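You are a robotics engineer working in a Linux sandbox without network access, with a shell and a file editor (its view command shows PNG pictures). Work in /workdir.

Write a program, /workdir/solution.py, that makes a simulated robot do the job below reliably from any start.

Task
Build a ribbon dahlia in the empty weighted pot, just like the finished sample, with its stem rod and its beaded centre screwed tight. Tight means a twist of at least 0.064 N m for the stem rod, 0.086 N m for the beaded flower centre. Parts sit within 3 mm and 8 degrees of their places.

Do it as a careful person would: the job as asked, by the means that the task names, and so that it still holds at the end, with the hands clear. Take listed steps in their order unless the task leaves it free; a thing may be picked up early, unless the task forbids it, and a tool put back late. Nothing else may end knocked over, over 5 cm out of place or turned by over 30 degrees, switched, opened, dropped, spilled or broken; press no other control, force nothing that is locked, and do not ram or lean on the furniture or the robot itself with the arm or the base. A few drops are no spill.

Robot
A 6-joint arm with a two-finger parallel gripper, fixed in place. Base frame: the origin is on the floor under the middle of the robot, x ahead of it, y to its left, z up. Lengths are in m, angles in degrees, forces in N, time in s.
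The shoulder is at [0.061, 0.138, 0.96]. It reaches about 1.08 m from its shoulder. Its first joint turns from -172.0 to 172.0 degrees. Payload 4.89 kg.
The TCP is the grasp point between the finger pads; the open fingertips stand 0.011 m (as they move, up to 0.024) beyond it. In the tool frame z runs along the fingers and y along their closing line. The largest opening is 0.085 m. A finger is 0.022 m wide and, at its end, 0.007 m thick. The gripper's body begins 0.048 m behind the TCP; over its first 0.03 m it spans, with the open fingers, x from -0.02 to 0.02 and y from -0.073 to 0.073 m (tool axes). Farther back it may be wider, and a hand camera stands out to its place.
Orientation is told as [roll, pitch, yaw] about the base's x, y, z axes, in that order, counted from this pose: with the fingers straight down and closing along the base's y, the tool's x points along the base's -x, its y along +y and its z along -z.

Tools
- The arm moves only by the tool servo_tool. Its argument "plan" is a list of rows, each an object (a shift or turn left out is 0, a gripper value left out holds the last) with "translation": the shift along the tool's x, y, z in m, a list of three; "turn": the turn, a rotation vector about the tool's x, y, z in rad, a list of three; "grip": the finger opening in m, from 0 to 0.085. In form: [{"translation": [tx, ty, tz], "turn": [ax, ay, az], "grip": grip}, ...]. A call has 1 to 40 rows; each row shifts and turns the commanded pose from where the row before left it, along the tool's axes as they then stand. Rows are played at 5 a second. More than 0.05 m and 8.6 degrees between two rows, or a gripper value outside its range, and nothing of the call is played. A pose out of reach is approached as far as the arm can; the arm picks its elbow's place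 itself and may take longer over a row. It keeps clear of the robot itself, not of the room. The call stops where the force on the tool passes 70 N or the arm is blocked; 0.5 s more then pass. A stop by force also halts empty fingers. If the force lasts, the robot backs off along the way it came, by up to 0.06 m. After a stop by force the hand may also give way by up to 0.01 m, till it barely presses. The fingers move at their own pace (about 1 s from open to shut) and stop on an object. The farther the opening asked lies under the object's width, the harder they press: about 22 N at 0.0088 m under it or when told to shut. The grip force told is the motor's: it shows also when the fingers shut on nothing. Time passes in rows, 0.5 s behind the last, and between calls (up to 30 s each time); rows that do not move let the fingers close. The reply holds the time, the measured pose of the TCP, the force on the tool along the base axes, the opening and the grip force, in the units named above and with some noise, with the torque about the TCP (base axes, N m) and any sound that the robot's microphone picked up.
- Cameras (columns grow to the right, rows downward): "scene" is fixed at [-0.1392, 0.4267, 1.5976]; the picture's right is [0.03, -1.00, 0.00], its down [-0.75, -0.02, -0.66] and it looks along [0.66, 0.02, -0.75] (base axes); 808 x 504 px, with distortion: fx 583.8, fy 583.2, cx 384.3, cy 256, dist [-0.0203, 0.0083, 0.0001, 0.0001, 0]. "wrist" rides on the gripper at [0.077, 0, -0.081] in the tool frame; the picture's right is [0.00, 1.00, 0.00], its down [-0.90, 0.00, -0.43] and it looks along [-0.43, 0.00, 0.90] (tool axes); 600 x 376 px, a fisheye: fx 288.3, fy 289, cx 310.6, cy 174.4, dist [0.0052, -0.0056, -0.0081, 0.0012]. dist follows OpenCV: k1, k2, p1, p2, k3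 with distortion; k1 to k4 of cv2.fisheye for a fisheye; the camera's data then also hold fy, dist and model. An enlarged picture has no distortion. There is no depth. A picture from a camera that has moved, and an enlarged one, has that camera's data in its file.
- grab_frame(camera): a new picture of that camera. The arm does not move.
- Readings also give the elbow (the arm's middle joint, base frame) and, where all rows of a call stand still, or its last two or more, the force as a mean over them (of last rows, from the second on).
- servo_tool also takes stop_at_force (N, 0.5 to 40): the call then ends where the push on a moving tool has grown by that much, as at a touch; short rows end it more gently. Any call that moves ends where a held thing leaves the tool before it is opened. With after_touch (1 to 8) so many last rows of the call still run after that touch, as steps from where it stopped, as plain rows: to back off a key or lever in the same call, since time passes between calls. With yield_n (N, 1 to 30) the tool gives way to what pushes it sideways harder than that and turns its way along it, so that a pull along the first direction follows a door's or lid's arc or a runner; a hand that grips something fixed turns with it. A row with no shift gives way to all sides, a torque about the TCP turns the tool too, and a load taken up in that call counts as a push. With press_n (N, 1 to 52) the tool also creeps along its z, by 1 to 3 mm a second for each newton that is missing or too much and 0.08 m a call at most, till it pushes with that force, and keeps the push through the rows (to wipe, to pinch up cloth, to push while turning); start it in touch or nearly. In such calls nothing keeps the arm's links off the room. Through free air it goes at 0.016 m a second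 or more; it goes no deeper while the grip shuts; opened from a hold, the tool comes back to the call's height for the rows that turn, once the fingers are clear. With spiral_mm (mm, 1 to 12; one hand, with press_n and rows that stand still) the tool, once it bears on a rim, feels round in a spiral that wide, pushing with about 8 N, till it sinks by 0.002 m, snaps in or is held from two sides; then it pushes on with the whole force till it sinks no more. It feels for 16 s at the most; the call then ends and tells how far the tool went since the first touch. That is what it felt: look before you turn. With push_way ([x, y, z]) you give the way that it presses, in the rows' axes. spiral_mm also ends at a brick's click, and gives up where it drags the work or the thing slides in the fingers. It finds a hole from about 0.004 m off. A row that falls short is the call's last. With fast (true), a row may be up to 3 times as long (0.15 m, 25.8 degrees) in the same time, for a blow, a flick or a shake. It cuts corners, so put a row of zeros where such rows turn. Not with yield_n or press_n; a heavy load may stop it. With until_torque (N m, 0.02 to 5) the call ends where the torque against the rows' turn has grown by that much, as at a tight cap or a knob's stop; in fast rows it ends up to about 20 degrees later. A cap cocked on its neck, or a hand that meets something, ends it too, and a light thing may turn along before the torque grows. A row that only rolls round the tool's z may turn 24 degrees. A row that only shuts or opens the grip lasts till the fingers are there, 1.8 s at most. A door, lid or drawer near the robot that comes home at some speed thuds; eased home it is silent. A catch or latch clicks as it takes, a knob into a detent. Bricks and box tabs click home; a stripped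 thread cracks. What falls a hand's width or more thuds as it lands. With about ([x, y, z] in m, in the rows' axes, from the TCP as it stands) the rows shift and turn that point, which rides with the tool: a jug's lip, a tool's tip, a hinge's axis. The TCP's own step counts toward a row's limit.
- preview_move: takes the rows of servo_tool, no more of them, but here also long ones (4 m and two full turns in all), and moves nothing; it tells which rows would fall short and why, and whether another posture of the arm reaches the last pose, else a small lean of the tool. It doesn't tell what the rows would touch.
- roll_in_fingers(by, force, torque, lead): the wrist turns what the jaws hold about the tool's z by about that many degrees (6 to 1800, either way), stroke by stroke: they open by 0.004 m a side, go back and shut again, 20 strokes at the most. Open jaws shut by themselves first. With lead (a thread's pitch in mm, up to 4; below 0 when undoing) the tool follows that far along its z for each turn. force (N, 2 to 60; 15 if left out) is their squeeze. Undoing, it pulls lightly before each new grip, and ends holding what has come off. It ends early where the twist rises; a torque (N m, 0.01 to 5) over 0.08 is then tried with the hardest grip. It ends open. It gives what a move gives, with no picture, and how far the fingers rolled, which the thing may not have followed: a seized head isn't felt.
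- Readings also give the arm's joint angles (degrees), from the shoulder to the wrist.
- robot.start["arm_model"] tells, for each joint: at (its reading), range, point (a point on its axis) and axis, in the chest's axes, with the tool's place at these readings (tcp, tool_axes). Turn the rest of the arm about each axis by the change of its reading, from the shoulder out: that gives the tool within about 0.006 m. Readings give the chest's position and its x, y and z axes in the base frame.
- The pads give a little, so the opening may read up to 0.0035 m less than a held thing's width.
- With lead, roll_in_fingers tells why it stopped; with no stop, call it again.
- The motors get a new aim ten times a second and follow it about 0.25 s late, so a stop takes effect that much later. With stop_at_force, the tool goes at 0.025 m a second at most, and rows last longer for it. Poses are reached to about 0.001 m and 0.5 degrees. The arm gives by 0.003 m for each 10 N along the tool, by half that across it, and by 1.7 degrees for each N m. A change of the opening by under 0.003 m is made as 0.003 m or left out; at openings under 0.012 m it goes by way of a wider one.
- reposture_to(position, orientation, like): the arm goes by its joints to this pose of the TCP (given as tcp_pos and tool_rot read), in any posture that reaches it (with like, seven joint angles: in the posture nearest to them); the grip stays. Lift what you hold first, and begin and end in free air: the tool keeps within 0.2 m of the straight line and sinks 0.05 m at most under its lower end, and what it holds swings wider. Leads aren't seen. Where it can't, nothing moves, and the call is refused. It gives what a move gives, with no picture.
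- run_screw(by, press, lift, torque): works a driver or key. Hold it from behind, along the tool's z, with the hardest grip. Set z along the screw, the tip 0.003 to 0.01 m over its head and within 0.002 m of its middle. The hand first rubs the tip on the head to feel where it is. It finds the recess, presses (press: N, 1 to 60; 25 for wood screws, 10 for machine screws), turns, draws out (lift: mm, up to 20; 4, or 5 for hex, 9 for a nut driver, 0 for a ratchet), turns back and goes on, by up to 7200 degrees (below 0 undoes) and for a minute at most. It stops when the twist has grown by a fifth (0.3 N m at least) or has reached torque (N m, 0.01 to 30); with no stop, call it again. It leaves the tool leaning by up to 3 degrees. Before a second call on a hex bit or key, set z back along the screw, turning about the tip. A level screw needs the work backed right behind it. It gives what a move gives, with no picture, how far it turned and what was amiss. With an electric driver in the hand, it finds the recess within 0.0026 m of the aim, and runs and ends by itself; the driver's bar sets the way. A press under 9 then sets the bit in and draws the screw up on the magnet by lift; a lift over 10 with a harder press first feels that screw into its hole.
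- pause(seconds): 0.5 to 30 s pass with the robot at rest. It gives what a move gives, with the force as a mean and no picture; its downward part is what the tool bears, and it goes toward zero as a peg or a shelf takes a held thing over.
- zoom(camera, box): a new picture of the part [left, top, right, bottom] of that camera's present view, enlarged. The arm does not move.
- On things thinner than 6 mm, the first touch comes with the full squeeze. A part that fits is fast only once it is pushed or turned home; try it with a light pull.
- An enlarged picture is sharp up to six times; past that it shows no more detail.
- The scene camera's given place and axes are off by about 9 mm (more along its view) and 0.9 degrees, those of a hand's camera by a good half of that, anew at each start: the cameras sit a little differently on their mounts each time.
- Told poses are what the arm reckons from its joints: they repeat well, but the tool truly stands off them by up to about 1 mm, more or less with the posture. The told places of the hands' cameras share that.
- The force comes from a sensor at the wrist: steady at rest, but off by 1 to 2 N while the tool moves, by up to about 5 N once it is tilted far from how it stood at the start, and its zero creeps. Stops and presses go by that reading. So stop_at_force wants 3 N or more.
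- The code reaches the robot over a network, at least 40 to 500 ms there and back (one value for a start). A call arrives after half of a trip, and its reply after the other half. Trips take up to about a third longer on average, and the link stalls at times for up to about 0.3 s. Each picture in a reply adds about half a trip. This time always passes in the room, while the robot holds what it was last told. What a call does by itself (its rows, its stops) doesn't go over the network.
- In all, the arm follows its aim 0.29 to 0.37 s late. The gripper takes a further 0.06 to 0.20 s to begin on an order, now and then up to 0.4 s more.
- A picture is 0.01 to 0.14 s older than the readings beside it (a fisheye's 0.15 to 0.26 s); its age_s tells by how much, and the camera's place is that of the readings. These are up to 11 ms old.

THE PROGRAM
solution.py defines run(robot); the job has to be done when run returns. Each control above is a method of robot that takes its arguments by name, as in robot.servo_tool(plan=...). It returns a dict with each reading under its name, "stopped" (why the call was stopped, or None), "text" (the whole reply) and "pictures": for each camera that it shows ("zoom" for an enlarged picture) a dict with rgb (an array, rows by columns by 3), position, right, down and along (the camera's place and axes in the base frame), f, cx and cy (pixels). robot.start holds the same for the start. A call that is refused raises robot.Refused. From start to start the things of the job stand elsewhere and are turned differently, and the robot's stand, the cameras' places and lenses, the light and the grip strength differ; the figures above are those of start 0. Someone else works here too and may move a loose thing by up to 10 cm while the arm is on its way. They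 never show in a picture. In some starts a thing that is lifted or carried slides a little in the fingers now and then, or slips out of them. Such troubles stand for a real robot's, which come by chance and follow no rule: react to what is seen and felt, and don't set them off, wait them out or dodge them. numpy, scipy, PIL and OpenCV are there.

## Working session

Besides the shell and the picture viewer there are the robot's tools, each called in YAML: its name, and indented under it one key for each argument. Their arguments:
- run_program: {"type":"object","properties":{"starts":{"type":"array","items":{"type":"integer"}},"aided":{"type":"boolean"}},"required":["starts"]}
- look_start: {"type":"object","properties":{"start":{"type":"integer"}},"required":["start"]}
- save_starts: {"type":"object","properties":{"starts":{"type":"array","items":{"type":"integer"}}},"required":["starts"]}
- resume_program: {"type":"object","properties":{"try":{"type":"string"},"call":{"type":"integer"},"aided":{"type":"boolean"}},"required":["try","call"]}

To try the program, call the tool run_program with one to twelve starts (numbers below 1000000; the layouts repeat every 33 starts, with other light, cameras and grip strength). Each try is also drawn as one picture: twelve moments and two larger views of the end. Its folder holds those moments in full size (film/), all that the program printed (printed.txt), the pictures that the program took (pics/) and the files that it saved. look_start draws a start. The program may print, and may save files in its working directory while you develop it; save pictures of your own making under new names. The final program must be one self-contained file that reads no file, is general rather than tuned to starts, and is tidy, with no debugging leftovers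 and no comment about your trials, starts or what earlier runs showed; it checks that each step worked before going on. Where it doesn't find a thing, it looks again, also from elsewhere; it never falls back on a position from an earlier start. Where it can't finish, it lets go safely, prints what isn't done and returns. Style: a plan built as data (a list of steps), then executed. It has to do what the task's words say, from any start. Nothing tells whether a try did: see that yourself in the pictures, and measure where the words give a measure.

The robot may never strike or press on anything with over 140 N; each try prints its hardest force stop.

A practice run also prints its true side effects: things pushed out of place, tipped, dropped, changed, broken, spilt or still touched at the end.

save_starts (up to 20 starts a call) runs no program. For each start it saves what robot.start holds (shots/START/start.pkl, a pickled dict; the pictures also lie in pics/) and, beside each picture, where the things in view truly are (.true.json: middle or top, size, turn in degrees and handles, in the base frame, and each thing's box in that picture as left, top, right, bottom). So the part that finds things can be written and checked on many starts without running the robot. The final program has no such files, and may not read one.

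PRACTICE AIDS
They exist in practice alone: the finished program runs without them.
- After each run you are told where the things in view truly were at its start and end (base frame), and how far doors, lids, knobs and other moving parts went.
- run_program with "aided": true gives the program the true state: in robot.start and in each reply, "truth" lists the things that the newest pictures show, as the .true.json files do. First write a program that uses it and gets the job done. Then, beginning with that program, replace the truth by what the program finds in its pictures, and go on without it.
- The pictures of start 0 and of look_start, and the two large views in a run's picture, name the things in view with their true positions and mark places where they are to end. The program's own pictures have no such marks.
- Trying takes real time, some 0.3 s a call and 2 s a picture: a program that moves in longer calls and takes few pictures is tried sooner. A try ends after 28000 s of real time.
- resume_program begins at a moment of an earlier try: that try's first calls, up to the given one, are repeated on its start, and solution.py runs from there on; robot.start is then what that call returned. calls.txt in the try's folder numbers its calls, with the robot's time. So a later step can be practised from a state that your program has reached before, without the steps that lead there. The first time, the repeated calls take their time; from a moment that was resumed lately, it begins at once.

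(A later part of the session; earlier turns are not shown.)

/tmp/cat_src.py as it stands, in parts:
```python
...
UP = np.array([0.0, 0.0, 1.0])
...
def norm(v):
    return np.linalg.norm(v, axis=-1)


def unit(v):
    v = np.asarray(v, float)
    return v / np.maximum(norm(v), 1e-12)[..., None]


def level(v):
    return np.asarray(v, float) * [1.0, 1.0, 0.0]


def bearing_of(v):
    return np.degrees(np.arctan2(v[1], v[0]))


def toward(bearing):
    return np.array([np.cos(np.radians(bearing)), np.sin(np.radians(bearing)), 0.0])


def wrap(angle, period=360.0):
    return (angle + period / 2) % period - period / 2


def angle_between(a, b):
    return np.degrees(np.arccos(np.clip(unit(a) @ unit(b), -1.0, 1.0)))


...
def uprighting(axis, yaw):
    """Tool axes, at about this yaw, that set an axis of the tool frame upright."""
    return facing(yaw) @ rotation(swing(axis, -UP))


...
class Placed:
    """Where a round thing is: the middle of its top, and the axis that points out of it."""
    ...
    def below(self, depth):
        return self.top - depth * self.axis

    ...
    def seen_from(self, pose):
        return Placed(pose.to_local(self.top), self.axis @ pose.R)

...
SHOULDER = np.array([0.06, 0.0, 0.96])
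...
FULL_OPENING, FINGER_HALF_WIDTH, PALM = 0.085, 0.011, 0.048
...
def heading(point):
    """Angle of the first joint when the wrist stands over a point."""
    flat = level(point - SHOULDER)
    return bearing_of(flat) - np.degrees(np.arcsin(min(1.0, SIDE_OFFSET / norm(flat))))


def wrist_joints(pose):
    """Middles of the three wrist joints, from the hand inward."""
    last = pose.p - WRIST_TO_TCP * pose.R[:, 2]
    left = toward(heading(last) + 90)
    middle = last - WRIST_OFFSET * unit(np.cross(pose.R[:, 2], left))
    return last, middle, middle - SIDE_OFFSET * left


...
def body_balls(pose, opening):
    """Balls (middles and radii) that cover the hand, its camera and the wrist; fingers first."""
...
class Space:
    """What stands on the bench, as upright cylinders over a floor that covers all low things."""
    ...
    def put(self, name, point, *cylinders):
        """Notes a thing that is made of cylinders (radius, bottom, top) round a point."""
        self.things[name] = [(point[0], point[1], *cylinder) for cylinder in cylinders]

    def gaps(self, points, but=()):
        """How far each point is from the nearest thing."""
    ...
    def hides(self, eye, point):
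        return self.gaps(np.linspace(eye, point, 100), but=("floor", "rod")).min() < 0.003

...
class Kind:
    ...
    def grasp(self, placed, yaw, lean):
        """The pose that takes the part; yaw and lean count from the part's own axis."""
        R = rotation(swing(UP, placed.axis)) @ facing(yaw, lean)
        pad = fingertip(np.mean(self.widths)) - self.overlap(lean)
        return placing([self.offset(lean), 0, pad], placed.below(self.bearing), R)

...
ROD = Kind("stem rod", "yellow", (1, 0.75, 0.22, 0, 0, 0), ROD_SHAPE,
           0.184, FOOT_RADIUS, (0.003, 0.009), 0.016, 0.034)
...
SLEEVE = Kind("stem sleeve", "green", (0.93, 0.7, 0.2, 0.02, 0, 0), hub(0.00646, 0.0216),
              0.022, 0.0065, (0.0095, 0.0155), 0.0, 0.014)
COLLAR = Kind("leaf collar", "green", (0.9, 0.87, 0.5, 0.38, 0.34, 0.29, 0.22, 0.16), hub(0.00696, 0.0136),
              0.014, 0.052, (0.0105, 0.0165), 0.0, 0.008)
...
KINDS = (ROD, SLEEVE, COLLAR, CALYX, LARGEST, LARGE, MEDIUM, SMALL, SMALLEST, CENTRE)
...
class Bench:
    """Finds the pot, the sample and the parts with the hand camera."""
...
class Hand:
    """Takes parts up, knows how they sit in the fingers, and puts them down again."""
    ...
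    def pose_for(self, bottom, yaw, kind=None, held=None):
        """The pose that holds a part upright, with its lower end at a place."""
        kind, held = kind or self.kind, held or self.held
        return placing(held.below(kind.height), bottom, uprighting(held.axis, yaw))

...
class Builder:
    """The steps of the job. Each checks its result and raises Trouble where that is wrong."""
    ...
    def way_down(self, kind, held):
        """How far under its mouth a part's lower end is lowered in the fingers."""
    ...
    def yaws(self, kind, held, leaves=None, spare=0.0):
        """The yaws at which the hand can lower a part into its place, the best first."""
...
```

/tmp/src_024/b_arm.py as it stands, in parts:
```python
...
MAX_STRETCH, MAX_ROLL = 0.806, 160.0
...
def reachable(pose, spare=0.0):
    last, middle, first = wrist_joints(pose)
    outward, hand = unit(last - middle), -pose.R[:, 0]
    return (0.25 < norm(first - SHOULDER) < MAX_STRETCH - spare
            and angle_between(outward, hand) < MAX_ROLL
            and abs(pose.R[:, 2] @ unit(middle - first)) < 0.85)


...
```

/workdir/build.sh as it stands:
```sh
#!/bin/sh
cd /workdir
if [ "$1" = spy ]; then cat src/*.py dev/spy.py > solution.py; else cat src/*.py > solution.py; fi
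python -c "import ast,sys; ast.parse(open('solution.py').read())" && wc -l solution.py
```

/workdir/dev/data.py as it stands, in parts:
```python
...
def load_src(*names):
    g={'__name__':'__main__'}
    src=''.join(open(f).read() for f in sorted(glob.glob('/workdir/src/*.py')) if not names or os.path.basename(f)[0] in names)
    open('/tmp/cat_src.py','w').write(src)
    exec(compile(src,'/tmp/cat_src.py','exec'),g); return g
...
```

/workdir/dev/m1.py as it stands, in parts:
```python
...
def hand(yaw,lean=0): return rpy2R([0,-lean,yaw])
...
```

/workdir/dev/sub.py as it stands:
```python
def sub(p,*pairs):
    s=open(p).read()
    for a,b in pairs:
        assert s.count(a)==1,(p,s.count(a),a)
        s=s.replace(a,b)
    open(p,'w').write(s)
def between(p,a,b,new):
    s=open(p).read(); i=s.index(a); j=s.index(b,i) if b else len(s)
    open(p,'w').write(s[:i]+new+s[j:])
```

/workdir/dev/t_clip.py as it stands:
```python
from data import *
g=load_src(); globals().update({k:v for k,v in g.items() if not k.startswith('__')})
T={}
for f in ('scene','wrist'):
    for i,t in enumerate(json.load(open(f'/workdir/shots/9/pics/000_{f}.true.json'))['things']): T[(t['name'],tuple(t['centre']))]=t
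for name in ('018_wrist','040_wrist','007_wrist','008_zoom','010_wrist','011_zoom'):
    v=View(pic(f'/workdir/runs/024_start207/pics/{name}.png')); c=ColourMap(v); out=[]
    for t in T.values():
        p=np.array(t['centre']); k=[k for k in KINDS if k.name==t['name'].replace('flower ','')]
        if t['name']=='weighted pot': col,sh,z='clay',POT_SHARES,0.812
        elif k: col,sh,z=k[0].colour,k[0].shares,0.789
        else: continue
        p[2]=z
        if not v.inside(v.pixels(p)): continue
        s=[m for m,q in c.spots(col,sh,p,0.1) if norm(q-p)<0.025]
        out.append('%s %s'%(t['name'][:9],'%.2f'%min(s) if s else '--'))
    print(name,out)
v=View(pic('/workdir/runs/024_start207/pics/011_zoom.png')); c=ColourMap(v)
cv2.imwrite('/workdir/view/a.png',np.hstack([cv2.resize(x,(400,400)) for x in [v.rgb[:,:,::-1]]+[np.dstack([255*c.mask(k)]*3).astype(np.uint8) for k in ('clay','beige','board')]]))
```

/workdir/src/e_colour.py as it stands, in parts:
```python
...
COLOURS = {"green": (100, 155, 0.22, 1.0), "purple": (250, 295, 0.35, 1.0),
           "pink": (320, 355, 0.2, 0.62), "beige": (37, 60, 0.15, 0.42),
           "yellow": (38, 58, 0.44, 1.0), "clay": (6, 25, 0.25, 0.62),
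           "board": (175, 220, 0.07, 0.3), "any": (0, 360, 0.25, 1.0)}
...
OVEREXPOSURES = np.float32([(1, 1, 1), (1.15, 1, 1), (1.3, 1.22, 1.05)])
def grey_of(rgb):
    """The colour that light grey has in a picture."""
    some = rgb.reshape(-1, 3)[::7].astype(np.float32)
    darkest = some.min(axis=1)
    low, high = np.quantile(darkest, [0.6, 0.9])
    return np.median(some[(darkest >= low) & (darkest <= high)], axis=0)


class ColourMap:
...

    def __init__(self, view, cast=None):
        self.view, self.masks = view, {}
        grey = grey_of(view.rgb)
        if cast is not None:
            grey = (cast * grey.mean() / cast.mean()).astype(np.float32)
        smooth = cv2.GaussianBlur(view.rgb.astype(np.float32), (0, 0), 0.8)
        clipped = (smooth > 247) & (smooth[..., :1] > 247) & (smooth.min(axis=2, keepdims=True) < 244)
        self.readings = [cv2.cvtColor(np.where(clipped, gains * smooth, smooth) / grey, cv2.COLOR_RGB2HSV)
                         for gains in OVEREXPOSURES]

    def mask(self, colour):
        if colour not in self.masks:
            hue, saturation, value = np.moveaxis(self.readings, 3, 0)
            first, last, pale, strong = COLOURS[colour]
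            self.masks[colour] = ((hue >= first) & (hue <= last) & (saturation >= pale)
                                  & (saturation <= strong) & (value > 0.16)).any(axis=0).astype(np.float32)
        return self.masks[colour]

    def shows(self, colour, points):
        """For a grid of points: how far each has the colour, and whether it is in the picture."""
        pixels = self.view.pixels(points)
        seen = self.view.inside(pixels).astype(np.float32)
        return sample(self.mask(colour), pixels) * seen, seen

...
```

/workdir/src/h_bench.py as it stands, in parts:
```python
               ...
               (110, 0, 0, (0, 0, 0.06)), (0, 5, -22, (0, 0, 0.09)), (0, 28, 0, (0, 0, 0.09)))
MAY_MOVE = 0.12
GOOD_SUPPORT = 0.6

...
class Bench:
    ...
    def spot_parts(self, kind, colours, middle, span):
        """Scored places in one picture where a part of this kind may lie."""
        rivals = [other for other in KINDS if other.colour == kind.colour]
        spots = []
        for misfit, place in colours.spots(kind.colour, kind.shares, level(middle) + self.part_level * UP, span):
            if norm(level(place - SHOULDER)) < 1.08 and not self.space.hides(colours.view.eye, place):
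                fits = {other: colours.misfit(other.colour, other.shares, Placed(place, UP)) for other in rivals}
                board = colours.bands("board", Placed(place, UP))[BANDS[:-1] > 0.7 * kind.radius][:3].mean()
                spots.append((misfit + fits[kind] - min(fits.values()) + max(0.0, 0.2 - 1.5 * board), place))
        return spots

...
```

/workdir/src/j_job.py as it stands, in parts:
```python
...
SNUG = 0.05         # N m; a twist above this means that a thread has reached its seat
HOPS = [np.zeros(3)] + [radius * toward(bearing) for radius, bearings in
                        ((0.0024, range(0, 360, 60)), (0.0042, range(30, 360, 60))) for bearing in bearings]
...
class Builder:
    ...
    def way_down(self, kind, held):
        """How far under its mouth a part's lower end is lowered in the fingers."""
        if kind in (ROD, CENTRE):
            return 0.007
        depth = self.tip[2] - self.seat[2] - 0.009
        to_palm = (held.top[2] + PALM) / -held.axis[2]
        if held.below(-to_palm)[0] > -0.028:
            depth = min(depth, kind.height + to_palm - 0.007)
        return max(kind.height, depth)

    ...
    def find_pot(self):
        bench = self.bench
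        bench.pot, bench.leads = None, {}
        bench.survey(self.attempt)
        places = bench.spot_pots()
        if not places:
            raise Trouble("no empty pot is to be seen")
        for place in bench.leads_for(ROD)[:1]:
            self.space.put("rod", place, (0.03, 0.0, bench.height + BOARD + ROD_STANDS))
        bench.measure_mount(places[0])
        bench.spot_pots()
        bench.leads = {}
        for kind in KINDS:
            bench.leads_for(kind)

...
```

```bash
cd /workdir; awk '/== slide the stem sleeve/{n++} /== slide the leaf collar/{m++} n>=2&&m<2' runs/030_start250/log.txt | cut -c1-200; echo; grep -B6 -A8 "closed to 0" runs/030_start258/log.txt | cut -c1-190; for f in runs/030*/log.txt runs/024*/log.txt; do awk -v f=$f '/grasp/{g=$0} /lifted/{h=$0} /felt/{on=1;t=""} /touch/{if(on)t=t" "$NF} /see_on_pot/{if(on&&t!="")print substr(f,6,12),g,"|",substr(h,24),"|",t; on=0}' $f; done | sed 's/  */ /g' | cut -c1-210
```

```text
== slide the stem sleeve on the rod (call 301, t 671) pot:-43.0 col:-46.0 rod:116.0
    33 inspect     c307 su 0.95 top [614.4, 403.6, 800.7] tilt 0.2 off [-3.2, 3.0, -0.5] | stem sleeve d[-1.4, -0.6] z[0.778, 0.8] tilt 0
   grasp stem sleeve turned -30 lean 0
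    35 take        c311 su 0.96 top [614.1, 403.4, 801.2] tilt 0.2 off [-0.3, -0.2, 0.5] | stem sleeve d[-1.1, -0.4] z[0.778, 0.8] tilt 0
!! [314 t702] stopped in row 5: the held thing left the tool; the commanded pose is now the measured one [] [0.6142, 0.4032, 0.8595] [0.2, -0.6, -0.3] 0.0
slide the stem sleeve on the rod: the arm did not get there (stopped in row 5: the held thing left the tool; the commanded pose is now the measured one)
== slide the stem sleeve on the rod (call 316, t 706) pot:-43.0 col:-46.0 rod:116.0
    36 inspect     c322 su 0.96 top [614.0, 403.0, 801.3] tilt 0.1 off [0.5, 0.3, 0.0] | stem sleeve d[-1.0, 0.0] z[0.778, 0.8] tilt 0
   grasp stem sleeve turned 50 lean 0
    38 take        c325 su 0.95 top [614.2, 402.9, 801.3] tilt 0.2 off [0.2, -0.1, 0.0] | stem sleeve d[-1.2, 0.1] z[0.778, 0.8] tilt 0
   lifted width 0.0128 held [0.1, 0.0, 10.4] [0.0, 0.0, -1.0]
    39 sight_mouth c330 su 0.68 top [580.1, 645.3, 989.3] tilt 0.1 off [0.2, -0.1, 0.0] | stem rod d[-1.1, -0.3] z[0.804, 0.988] tilt 0
    40 check_hold  c332 su 0.75 top [581.8, 645.2, 1026.5] tilt 0.3 off [1.3, -0.1, -0.6] | stem sleeve d[-0.8, -0.2] z[1.003, 1.025] tilt 0
   felt True calls 1 depth 8.4  
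   eased d8 0.6@63
   eased d73 0.3@112
    41 see_on_pot  c348 su 0.84 top [579.9, 645.2, 885.1] tilt 0.1 off [-0.3, -0.1, -0.1] | stem rod d[-0.9, -0.2] z[0.804, 0.988] tilt 0

   eased d66 1.3@152 1.1@-77
    58 see_on_pot  c444 su 0.93 top [588.0, 577.6, 925.2] tilt 0.1 off [-0.4, 0.9, -0.3] | largest peta d[-1.0, 0.4] z[0.913, 0.926] tilt 0
== slide the large petal ring on the rod (call 444, t 856) pot:-69.0 col:34.0 col:-60.0 rod:124.0
    60 inspect     c450 su 0.95 top [487.7, 690.0, 790.9] tilt 0.2 off [-1.6, 1.0, 0.4] | large petal  d[-0.7, 1.0] z[0.778, 0.796] tilt 0
   grasp large petal ring turned 0 lean 0
    62 take        c454 su 0.93 top [487.5, 689.6, 791.6] tilt 0.2 off [-0.2, -0.3, 0.7] | large petal  d[-0.5, 1.4] z[0.778, 0.796] tilt 0
slide the large petal ring on the rod: the fingers closed to 0 mm, which is not the large petal ring
== slide the large petal ring on the rod (call 459, t 886) pot:-69.0 col:34.0 col:-60.0 rod:124.0
    63 inspect     c465 su 0.95 top [401.6, 710.7, 790.9] tilt 0.3 off [0.9, -1.8, 0.4] | large petal  d[-0.6, 0.3] z[0.778, 0.796] tilt 0
   grasp large petal ring turned 50 lean 0
    65 take        c468 su 0.95 top [401.5, 709.9, 791.7] tilt 0.2 off [0.0, -0.8, 0.9] | large petal  d[-0.5, 1.1] z[0.778, 0.796] tilt 0
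   lifted width 0.016 held [-0.2, 0.0, 17.5] [0.0, 0.0, -1.0]
    66 sight_mouth c473 su 0.66 top [588.7, 577.2, 987.5] tilt 0.0 off [0.6, -0.4, 0.0] | largest peta d[-1.7, 0.8] z[0.913, 0.926] tilt 0
    67 check_hold  c475 su 0.68 top [588.2, 576.4, 1017.2] tilt 0.4 off [0.6, -0.8, 0.7] | large petal  d[-0.2, 1.6] z[1.003, 1.022] tilt 0
    [480] touch [0.5876, 0.5778, 1.0172]
030_start203 grasp stem sleeve turned 0 lean 25 | held [-0.5, 0.0, 13.7] [-0.42, 0.0, -0.91] | 0.8946] 0.8945] 0.8944] 0.8944] 0.8944] 0.8944]
030_start207 grasp stem sleeve turned 0 lean 25 | held [0.5, 0.0, 14.3] [-0.42, 0.0, -0.91] | 0.8939] 0.8936] 0.8941] 0.8942] 0.8941] 0.894]
030_start232 grasp stem sleeve turned 0 lean 25 | held [0.2, 0.0, 13.8] [-0.42, 0.0, -0.91] | 0.8953] 0.8953] 0.8953] 0.8953] 0.8954] 0.8954]
030_start238 grasp stem sleeve turned 0 lean 25 | held [-0.4, 0.0, 14.0] [-0.42, 0.0, -0.91] | 0.8954] 0.8955] 0.8954] 0.8954] 0.8954] 0.8954]
030_start250 grasp stem sleeve turned 0 lean 25 | held [-0.3, 0.0, 13.5] [-0.42, 0.0, -0.91] | 0.8956] 0.8956] 0.8955] 0.8955] 0.8958] 0.8958]
030_start258 grasp stem sleeve turned 0 lean 25 | held [-0.1, 0.0, 13.2] [-0.43, 0.0, -0.9] | 0.8938] 0.8938] 0.8938] 0.8938] 0.8938] 0.8938]
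030_start260 grasp stem sleeve turned 0 lean 25 | held [-0.1, 0.0, 12.9] [-0.42, 0.0, -0.91] | 0.8936] 0.8936] 0.8935] 0.8935] 0.8936] 0.8938]
030_start260 grasp leaf collar turned -50 lean 0 | held [0.4, 0.0, 15.8] [0.0, 0.0, -1.0] | 1.0091] 1.009] 1.0089]
024_start199 grasp small petal ring turned 0 lean 10 | held [0.9, 0.0, 12.9] [-0.17, 0.0, -0.98] | 0.9974] 0.9951] 0.9945]
024_start203 grasp leaf collar turned -20 lean -20 | eld [0.7, 0.0, 19.5] [0.34, 0.0, -0.94] | 1.0108]
024_start203 grasp leaf collar turned -70 lean 15 | eld [-0.1, 0.0, 18.6] [-0.26, 0.0, -0.97] | 1.0101]
024_start205 grasp stem sleeve turned 0 lean 25 | held [-0.3, 0.0, 13.6] [-0.42, 0.0, -0.91] | 0.8938] 0.8937]
024_start213 grasp stem sleeve turned 0 lean 25 | held [0.2, 0.0, 14.0] [-0.42, 0.0, -0.91] | 0.8946] 0.8943]
024_start213 grasp stem sleeve turned -20 lean 5 | held [-0.5, 0.0, 11.1] [-0.09, 0.0, -1.0] | 1.0119]
024_start217 grasp stem sleeve turned 0 lean 25 | held [0.1, 0.0, 13.4] [-0.43, 0.0, -0.9] | 0.8938] 0.8938]
024_start220 grasp stem sleeve turned 90 lean 25 | held [-0.9, 0.0, 13.6] [-0.42, 0.0, -0.91] | 0.8938] 0.8938]
024_start226 grasp stem sleeve turned 0 lean 25 | held [-0.2, 0.0, 14.0] [-0.42, 0.0, -0.91] | 0.8948] 0.8944]
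024_start228 grasp stem sleeve turned 0 lean 25 | held [-0.4, 0.0, 13.8] [-0.42, 0.0, -0.91] | 0.8946] 0.8946]
```

```bash
cd /workdir; python - <<'E'
import sys; sys.path.insert(0,'dev')
from sub import *
between('src/e_colour.py','    def __init__(self, view, cast','    def shows','''    def __init__(self, view, cast=None):
        self.view, self.masks = view, {}
        self.grey = grey_of(view.rgb)
        if cast is not None:
            self.grey = (cast * self.grey.mean() / cast.mean()).astype(np.float32)

    def mask(self, colour):
        if colour not in self.masks:
            first, last, pale, strong = COLOURS[colour]
            rgb = cv2.GaussianBlur(self.view.rgb.astype(np.float32), (0, 0), 0.8)
            clipped = (rgb > 247) & (rgb[..., :1] > 247) & (rgb.min(axis=2, keepdims=True) < 244)
            masks = [cv2.inRange(cv2.cvtColor(np.where(clipped, gains * rgb, rgb) / self.grey, cv2.COLOR_RGB2HSV),
                                 (first, pale, 0.16), (last, strong, 9.0)) for gains in OVEREXPOSURES]
            self.masks[colour] = np.any(masks, axis=0).astype(np.float32)
        return self.masks[colour]

''')
between('src/j_job.py','        to_palm = (held.top[2]','        return max(kind.height, depth)','''        for behind, half_width in BODY_STEPS:
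            room = (held.top[2] + behind) / -held.axis[2]
            if held.below(-room)[0] > -half_width:
                depth = min(depth, kind.height + room - 0.007)
''')
sub('src/j_job.py',('HOPS = [','''BODY_STEPS = ((PALM, 0.0255), (0.08, 0.06))  # how far behind the TCP the hand widens, and the rod's room there
HOPS = ['''))
sub('src/h_bench.py',("""        for kind in KINDS:
""","""        for kind in KINDS:
""")) if 0 else None
E
cd dev; python t_clip.py; cd ..; awk '/== slide the smallest/,/== set the/' runs/030_start207/log.txt | cut -c1-170 | head -40; grep -B8 -A3 "cannot hold" runs/030_start238/log.txt | cut -c1-190
```

```text
018_wrist ['weighted  0.32', 'stem slee 0.08', 'leaf coll 0.10', 'stem slee 0.08', 'leaf coll 0.11', 'calyx 0.25', 'large pet 0.21', 'medium pe 0.10', 'small pet 0.11', 'smallest  0.47', 'stem rod 0.09', 'beaded fl 0.13']
040_wrist ['weighted  0.38', 'stem slee 0.09', 'leaf coll 0.10', 'stem slee 0.07', 'leaf coll 0.11', 'calyx 0.16', 'large pet 0.25', 'medium pe 0.12', 'small pet 0.08', 'smallest  0.55', 'stem rod 0.05', 'beaded fl 0.13']
007_wrist ['weighted  --', 'stem slee 0.33', 'leaf coll 0.09', 'stem slee 0.41', 'leaf coll 0.08', 'calyx 0.10', 'largest p 0.31', 'large pet 0.39', 'medium pe 0.42', 'small pet 0.18', 'smallest  --', 'stem rod --', 'beaded fl 0.16']
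008_zoom ['weighted  0.18', 'stem slee 0.16', 'leaf coll 0.08', 'stem slee 0.16', 'leaf coll 0.08', 'calyx 0.08', 'large pet 0.15', 'medium pe 0.16', 'small pet 0.11', 'smallest  0.44', 'stem rod 0.08', 'beaded fl 0.05']
010_wrist ['weighted  0.42', 'stem slee 0.31', 'leaf coll 0.10', 'stem slee 0.33', 'leaf coll 0.10', 'calyx 0.08', 'largest p 0.18', 'large pet 0.23', 'medium pe 0.36', 'small pet 0.18', 'smallest  --', 'stem rod --', 'beaded fl 0.12']
011_zoom ['weighted  0.07', 'stem slee 0.07', 'calyx 0.08', 'largest p 0.07', 'large pet 0.10', 'medium pe 0.22', 'smallest  0.45']
== slide the smallest petal ring on the rod (call 634, t 1243) pot:-52.0 col:-129.0 col:140.0 rod:81.0
    83 inspect     c642 su 0.38 top [4.8, 1061.7, 785.0] tilt 66.5 off [-12.9, -14.1, -6.7] | finished flo d[373.2, 144.3] z[0.771, 0.965] tilt 3
    85 inspect     c650 su 0.47 top [-22.6, 1084.3, 776.2] tilt 51.5 off [-23.9, 8.5, -15.5] | finished flo d[400.6, 121.7] z[0.771, 0.965] tilt 3
    87 inspect     c660 su 0.29 top [29.2, 1098.8, 759.3] tilt 45.2 off [-12.3, 25.2, -32.4] | finished flo d[348.8, 107.2] z[0.771, 0.965] tilt 3
    89 inspect     c683 su 0.24 top [32.9, 1090.8, 802.7] tilt 56.9 off [-9.8, 15.1, 11.0] | finished flo d[345.1, 115.2] z[0.771, 0.965] tilt 3
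    91 inspect     c695 su 0.47 top [-21.0, 1083.3, 773.1] tilt 52.9 off [-25.0, 12.6, -18.6] | finished flo d[399.0, 122.7] z[0.771, 0.965] tilt 3
    93 inspect     c725 su 0.48 top [-37.6, 1043.2, 818.9] tilt 43.6 off [-4.0, -30.5, 27.2] | smallest pet d[469.6, -309.2] z[0.778, 0.8] tilt 0
    95 inspect     c733 su 0.43 top [-34.8, 1057.8, 795.5] tilt 44.8 off [-5.5, 26.0, 3.8] | smallest pet d[466.8, -323.8] z[0.778, 0.8] tilt 0
slide the smallest petal ring on the rod: no smallest petal ring is to be seen
== slide the smallest petal ring on the rod (call 764, t 1466) pot:-52.0 col:-129.0 col:140.0 rod:81.0
    97 inspect     c783 su 0.74 top [430.7, 731.9, 792.5] tilt 0.3 off [0.1, -6.8, 0.8] | smallest pet d[1.3, 2.1] z[0.778, 0.8] tilt 0
   grasp smallest petal ring turned 50 lean -10
    99 take        c787 su 0.70 top [430.7, 731.9, 792.4] tilt 0.3 off [0.1, -0.1, -0.1] | smallest pet d[1.3, 2.1] z[0.778, 0.8] tilt 0
   lifted width 0.0515 held [-0.8, 0.0, 15.5] [0.17, 0.0, -0.98]
   100 sight_mouth c792 su 0.58 top [665.5, 642.8, 988.7] tilt 0.0 off [-0.1, -0.2, 0.0] | small petal  d[0.5, 1.2] z[0.952, 0.976] tilt 0
   101 check_hold  c794 su 0.81 top [666.2, 640.4, 1016.1] tilt 0.5 off [0.2, -2.8, -1.7] | smallest pet d[-0.2, 0.6] z[1.003, 1.026] tilt 0
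   hold moved 3.2 smallest petal ring width 0.0515 held [-3.8, 0.6, 16.7] [0.17, 0.0, -0.99]
   102 check_hold  c796 su 0.82 top [666.1, 642.6, 1017.3] tilt 0.1 off [0.0, 0.0, 0.1] | smallest pet d[-0.1, 0.4] z[1.004, 1.026] tilt 0
    [801] touch [0.6646, 0.6439, 1.0169]
   felt True calls 9 depth 10.9  
   eased d11 0.5@-41
   eased d14 0.3@-18
   103 see_on_pot  c820 su 0.64 top [665.3, 642.9, 979.7] tilt 0.2 off [-0.2, 0.1, 1.0] | smallest pet d[-0.3, 0.1] z[0.965, 0.988] tilt 0
== set the beaded centre on the rod (call 820, t 1565) pot:-52.0 col:-129.0 col:140.0 rod:81.0
    38 see_on_pot  c408 su 0.86 top [620.2, 689.1, 884.9] tilt 0.1 off [0.1, 0.1, 0.4] | stem rod d[-0.2, -1.1] z[0.804, 0.988] tilt 0
== slide the leaf collar on the rod (call 408, t 763) pot:-47.0 col:138.0 rod:50.0
    40 inspect     c414 su 0.89 top [812.0, 396.8, 792.5] tilt 0.5 off [2.3, -0.1, 0.0] | leaf collar d[-1.0, -1.8] z[0.778, 0.792] tilt 0
   grasp leaf collar turned -50 lean -10
    42 take        c418 su 0.89 top [811.9, 397.1, 793.2] tilt 0.8 off [-0.2, 0.3, 0.8] | leaf collar d[-0.9, -2.1] z[0.778, 0.792] tilt 0
   lifted width 0.014 held [-2.9, 0.0, 17.7] [0.18, 0.0, -0.98]
    [424] touch [0.8122, 0.3969, 0.8103]
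    [425] touch [0.8121, 0.397, 0.8103]
slide the leaf collar on the rod: the arm cannot hold the leaf collar over the pot in this grip
== slide the leaf collar on the rod (call 428, t 802) pot:-47.0 col:138.0 rod:50.0
    43 inspect     c434 su 0.89 top [812.2, 398.0, 792.5] tilt 0.7 off [-1.9, 2.2, 0.0] | leaf collar d[-1.2, -2.0] z[0.778, 0.792] tilt 0
   grasp leaf collar turned 110 lean 10
```

```bash
cd /workdir; grep "   mount" runs/030_start238/log.txt; cat > dev/t_yaw.py <<'E'
from data import *
g=load_src(); globals().update({k:v for k,v in g.items() if not k.startswith('__')})
b=Builder.__new__(Builder); b.space=Space(None,0.822); b.bench=Bench.__new__(Bench); b.bench.pot=np.array([0.6202,0.6891,0.8122]); b.hand=Hand(None,None,b.space,b.bench)
b.space.put('sample',[0.846,0.735],(0.078,0,1.01)); b.stack=[ROD,SLEEVE,COLLAR,SLEEVE]; b.leaves=137+90
pl=Placed(np.array([0.812,0.3968,0.7925]),UP); pose=COLLAR.grasp(pl,heading(pl.top)-50,-10); held=pl.seen_from(pose)
print(heading(pl.top),heading(b.bench.pot),held)
for lb in range(-50,-41):
    lv=toward(lb)@pose.R
    out=[]
    for half in (0,180):
        yaw=heading(b.bench.pot)+wrap(b.leaves-bearing_of(uprighting(held.axis,0)@lv)+half-heading(b.bench.pot))
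        for rise in (0.019,-b.way_down(COLLAR,held)):
            p=b.hand.pose_for(b.tip+rise*UP,yaw,COLLAR,held); last,mid,first=wrist_joints(p); m,r=body_balls(p,COLLAR.opening)
            out.append('%.0f: st %.3f roll %.0f gap %.3f'%(yaw-heading(b.bench.pot),norm(first-SHOULDER),angle_between(unit(last-mid),-p.R[:,0]),(b.space.gaps(m,('floor','flower'))-r).min()))
    print(lb,list(b.yaws(COLLAR,held,lv,0.006)),out)
E
cd dev; python t_yaw.py
```

```text
   mount [-8.1, 2.0, 9.0] [0.19, 0.19, -0.02] pot [618.8, 688.1, 812.5] bearing 55.25 {'sample': [0.854, 0.736], 'rod': [0.899, 0.411], 'flower': [0.619, 0.688]}
18.819555552299903 42.277695882090306 Placed(top=array([-3.00000000e-03, -1.51806899e-17,  1.72872030e-02]), axis=array([ 0.17364818,  0.        , -0.98480775]))
-50 [np.float64(-114.1804444477001)] ['-156: st 0.797 roll 156 gap 0.127', '-156: st 0.767 roll 156 gap 0.102', '24: st 0.886 roll 22 gap 0.117', '24: st 0.855 roll 22 gap 0.090']
-49 [np.float64(-115.1804444477001)] ['-157: st 0.797 roll 157 gap 0.127', '-157: st 0.767 roll 157 gap 0.101', '23: st 0.886 roll 21 gap 0.118', '23: st 0.855 roll 21 gap 0.090']
-48 [np.float64(-116.1804444477001)] ['-158: st 0.797 roll 158 gap 0.127', '-158: st 0.767 roll 158 gap 0.100', '22: st 0.886 roll 20 gap 0.118', '22: st 0.856 roll 20 gap 0.090']
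-47 [np.float64(-117.1804444477001)] ['-159: st 0.797 roll 159 gap 0.127', '-159: st 0.767 roll 159 gap 0.100', '21: st 0.886 roll 19 gap 0.118', '21: st 0.856 roll 19 gap 0.091']
-46 [np.float64(-118.1804444477001)] ['-160: st 0.797 roll 160 gap 0.128', '-160: st 0.767 roll 160 gap 0.099', '20: st 0.886 roll 18 gap 0.119', '20: st 0.856 roll 18 gap 0.091']
-45 [] ['-161: st 0.796 roll 161 gap 0.128', '-161: st 0.766 roll 161 gap 0.098', '19: st 0.887 roll 17 gap 0.119', '19: st 0.856 roll 17 gap 0.092']
-44 [] ['-162: st 0.796 roll 162 gap 0.128', '-162: st 0.766 roll 162 gap 0.097', '18: st 0.887 roll 17 gap 0.119', '18: st 0.856 roll 17 gap 0.092']
-43 [] ['-163: st 0.796 roll 163 gap 0.129', '-163: st 0.766 roll 163 gap 0.096', '17: st 0.887 roll 16 gap 0.120', '17: st 0.856 roll 16 gap 0.093']
-42 [] ['-164: st 0.796 roll 164 gap 0.129', '-164: st 0.766 roll 164 gap 0.095', '16: st 0.887 roll 15 gap 0.120', '16: st 0.856 roll 15 gap 0.093']
```

```bash
cd /workdir; python - <<'E'
import sys; sys.path.insert(0,'dev')
from sub import *
sub('src/b_arm.py',('angle_between(outward, hand) < MAX_ROLL\n','angle_between(outward, hand) < MAX_ROLL - 600 * max(spare, 0.0)\n'))
sub('src/h_bench.py',('''            if norm(level(place - SHOULDER)) < 1.08 and not self.space.hides(colours.view.eye, place):
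''','''            if (norm(level(place - SHOULDER)) < 1.08 and (self.pot is None or norm(place - self.pot) < WORK_AREA)
                    and not self.space.hides(colours.view.eye, place)):
'''),('MAY_MOVE = 0.12\n','MAY_MOVE, WORK_AREA = 0.12, 0.62\n'))
E
python - <<'E'
import json,glob,numpy as np
m=0
for s in range(33):
    T=[t for f in('scene','wrist') for t in json.load(open(f'/workdir/shots/{s}/pics/000_{f}.true.json'))['things']]
    p=[t for t in T if t['name']=='weighted pot']
    if not p: print(s,'no pot'); continue
    d=max(np.hypot(*(np.array(t['centre'])-p[0]['centre'])[:2]) for t in T if any(k in t['name'] for k in('ring','rod','centre','calyx','collar','sleeve')))
    m=max(m,d)
print(m)
E
./build.sh spy; rm -rf runs/030_start2{17,46,55,61,23}
```

```text
0.4490178170184342
1800 solution.py
```

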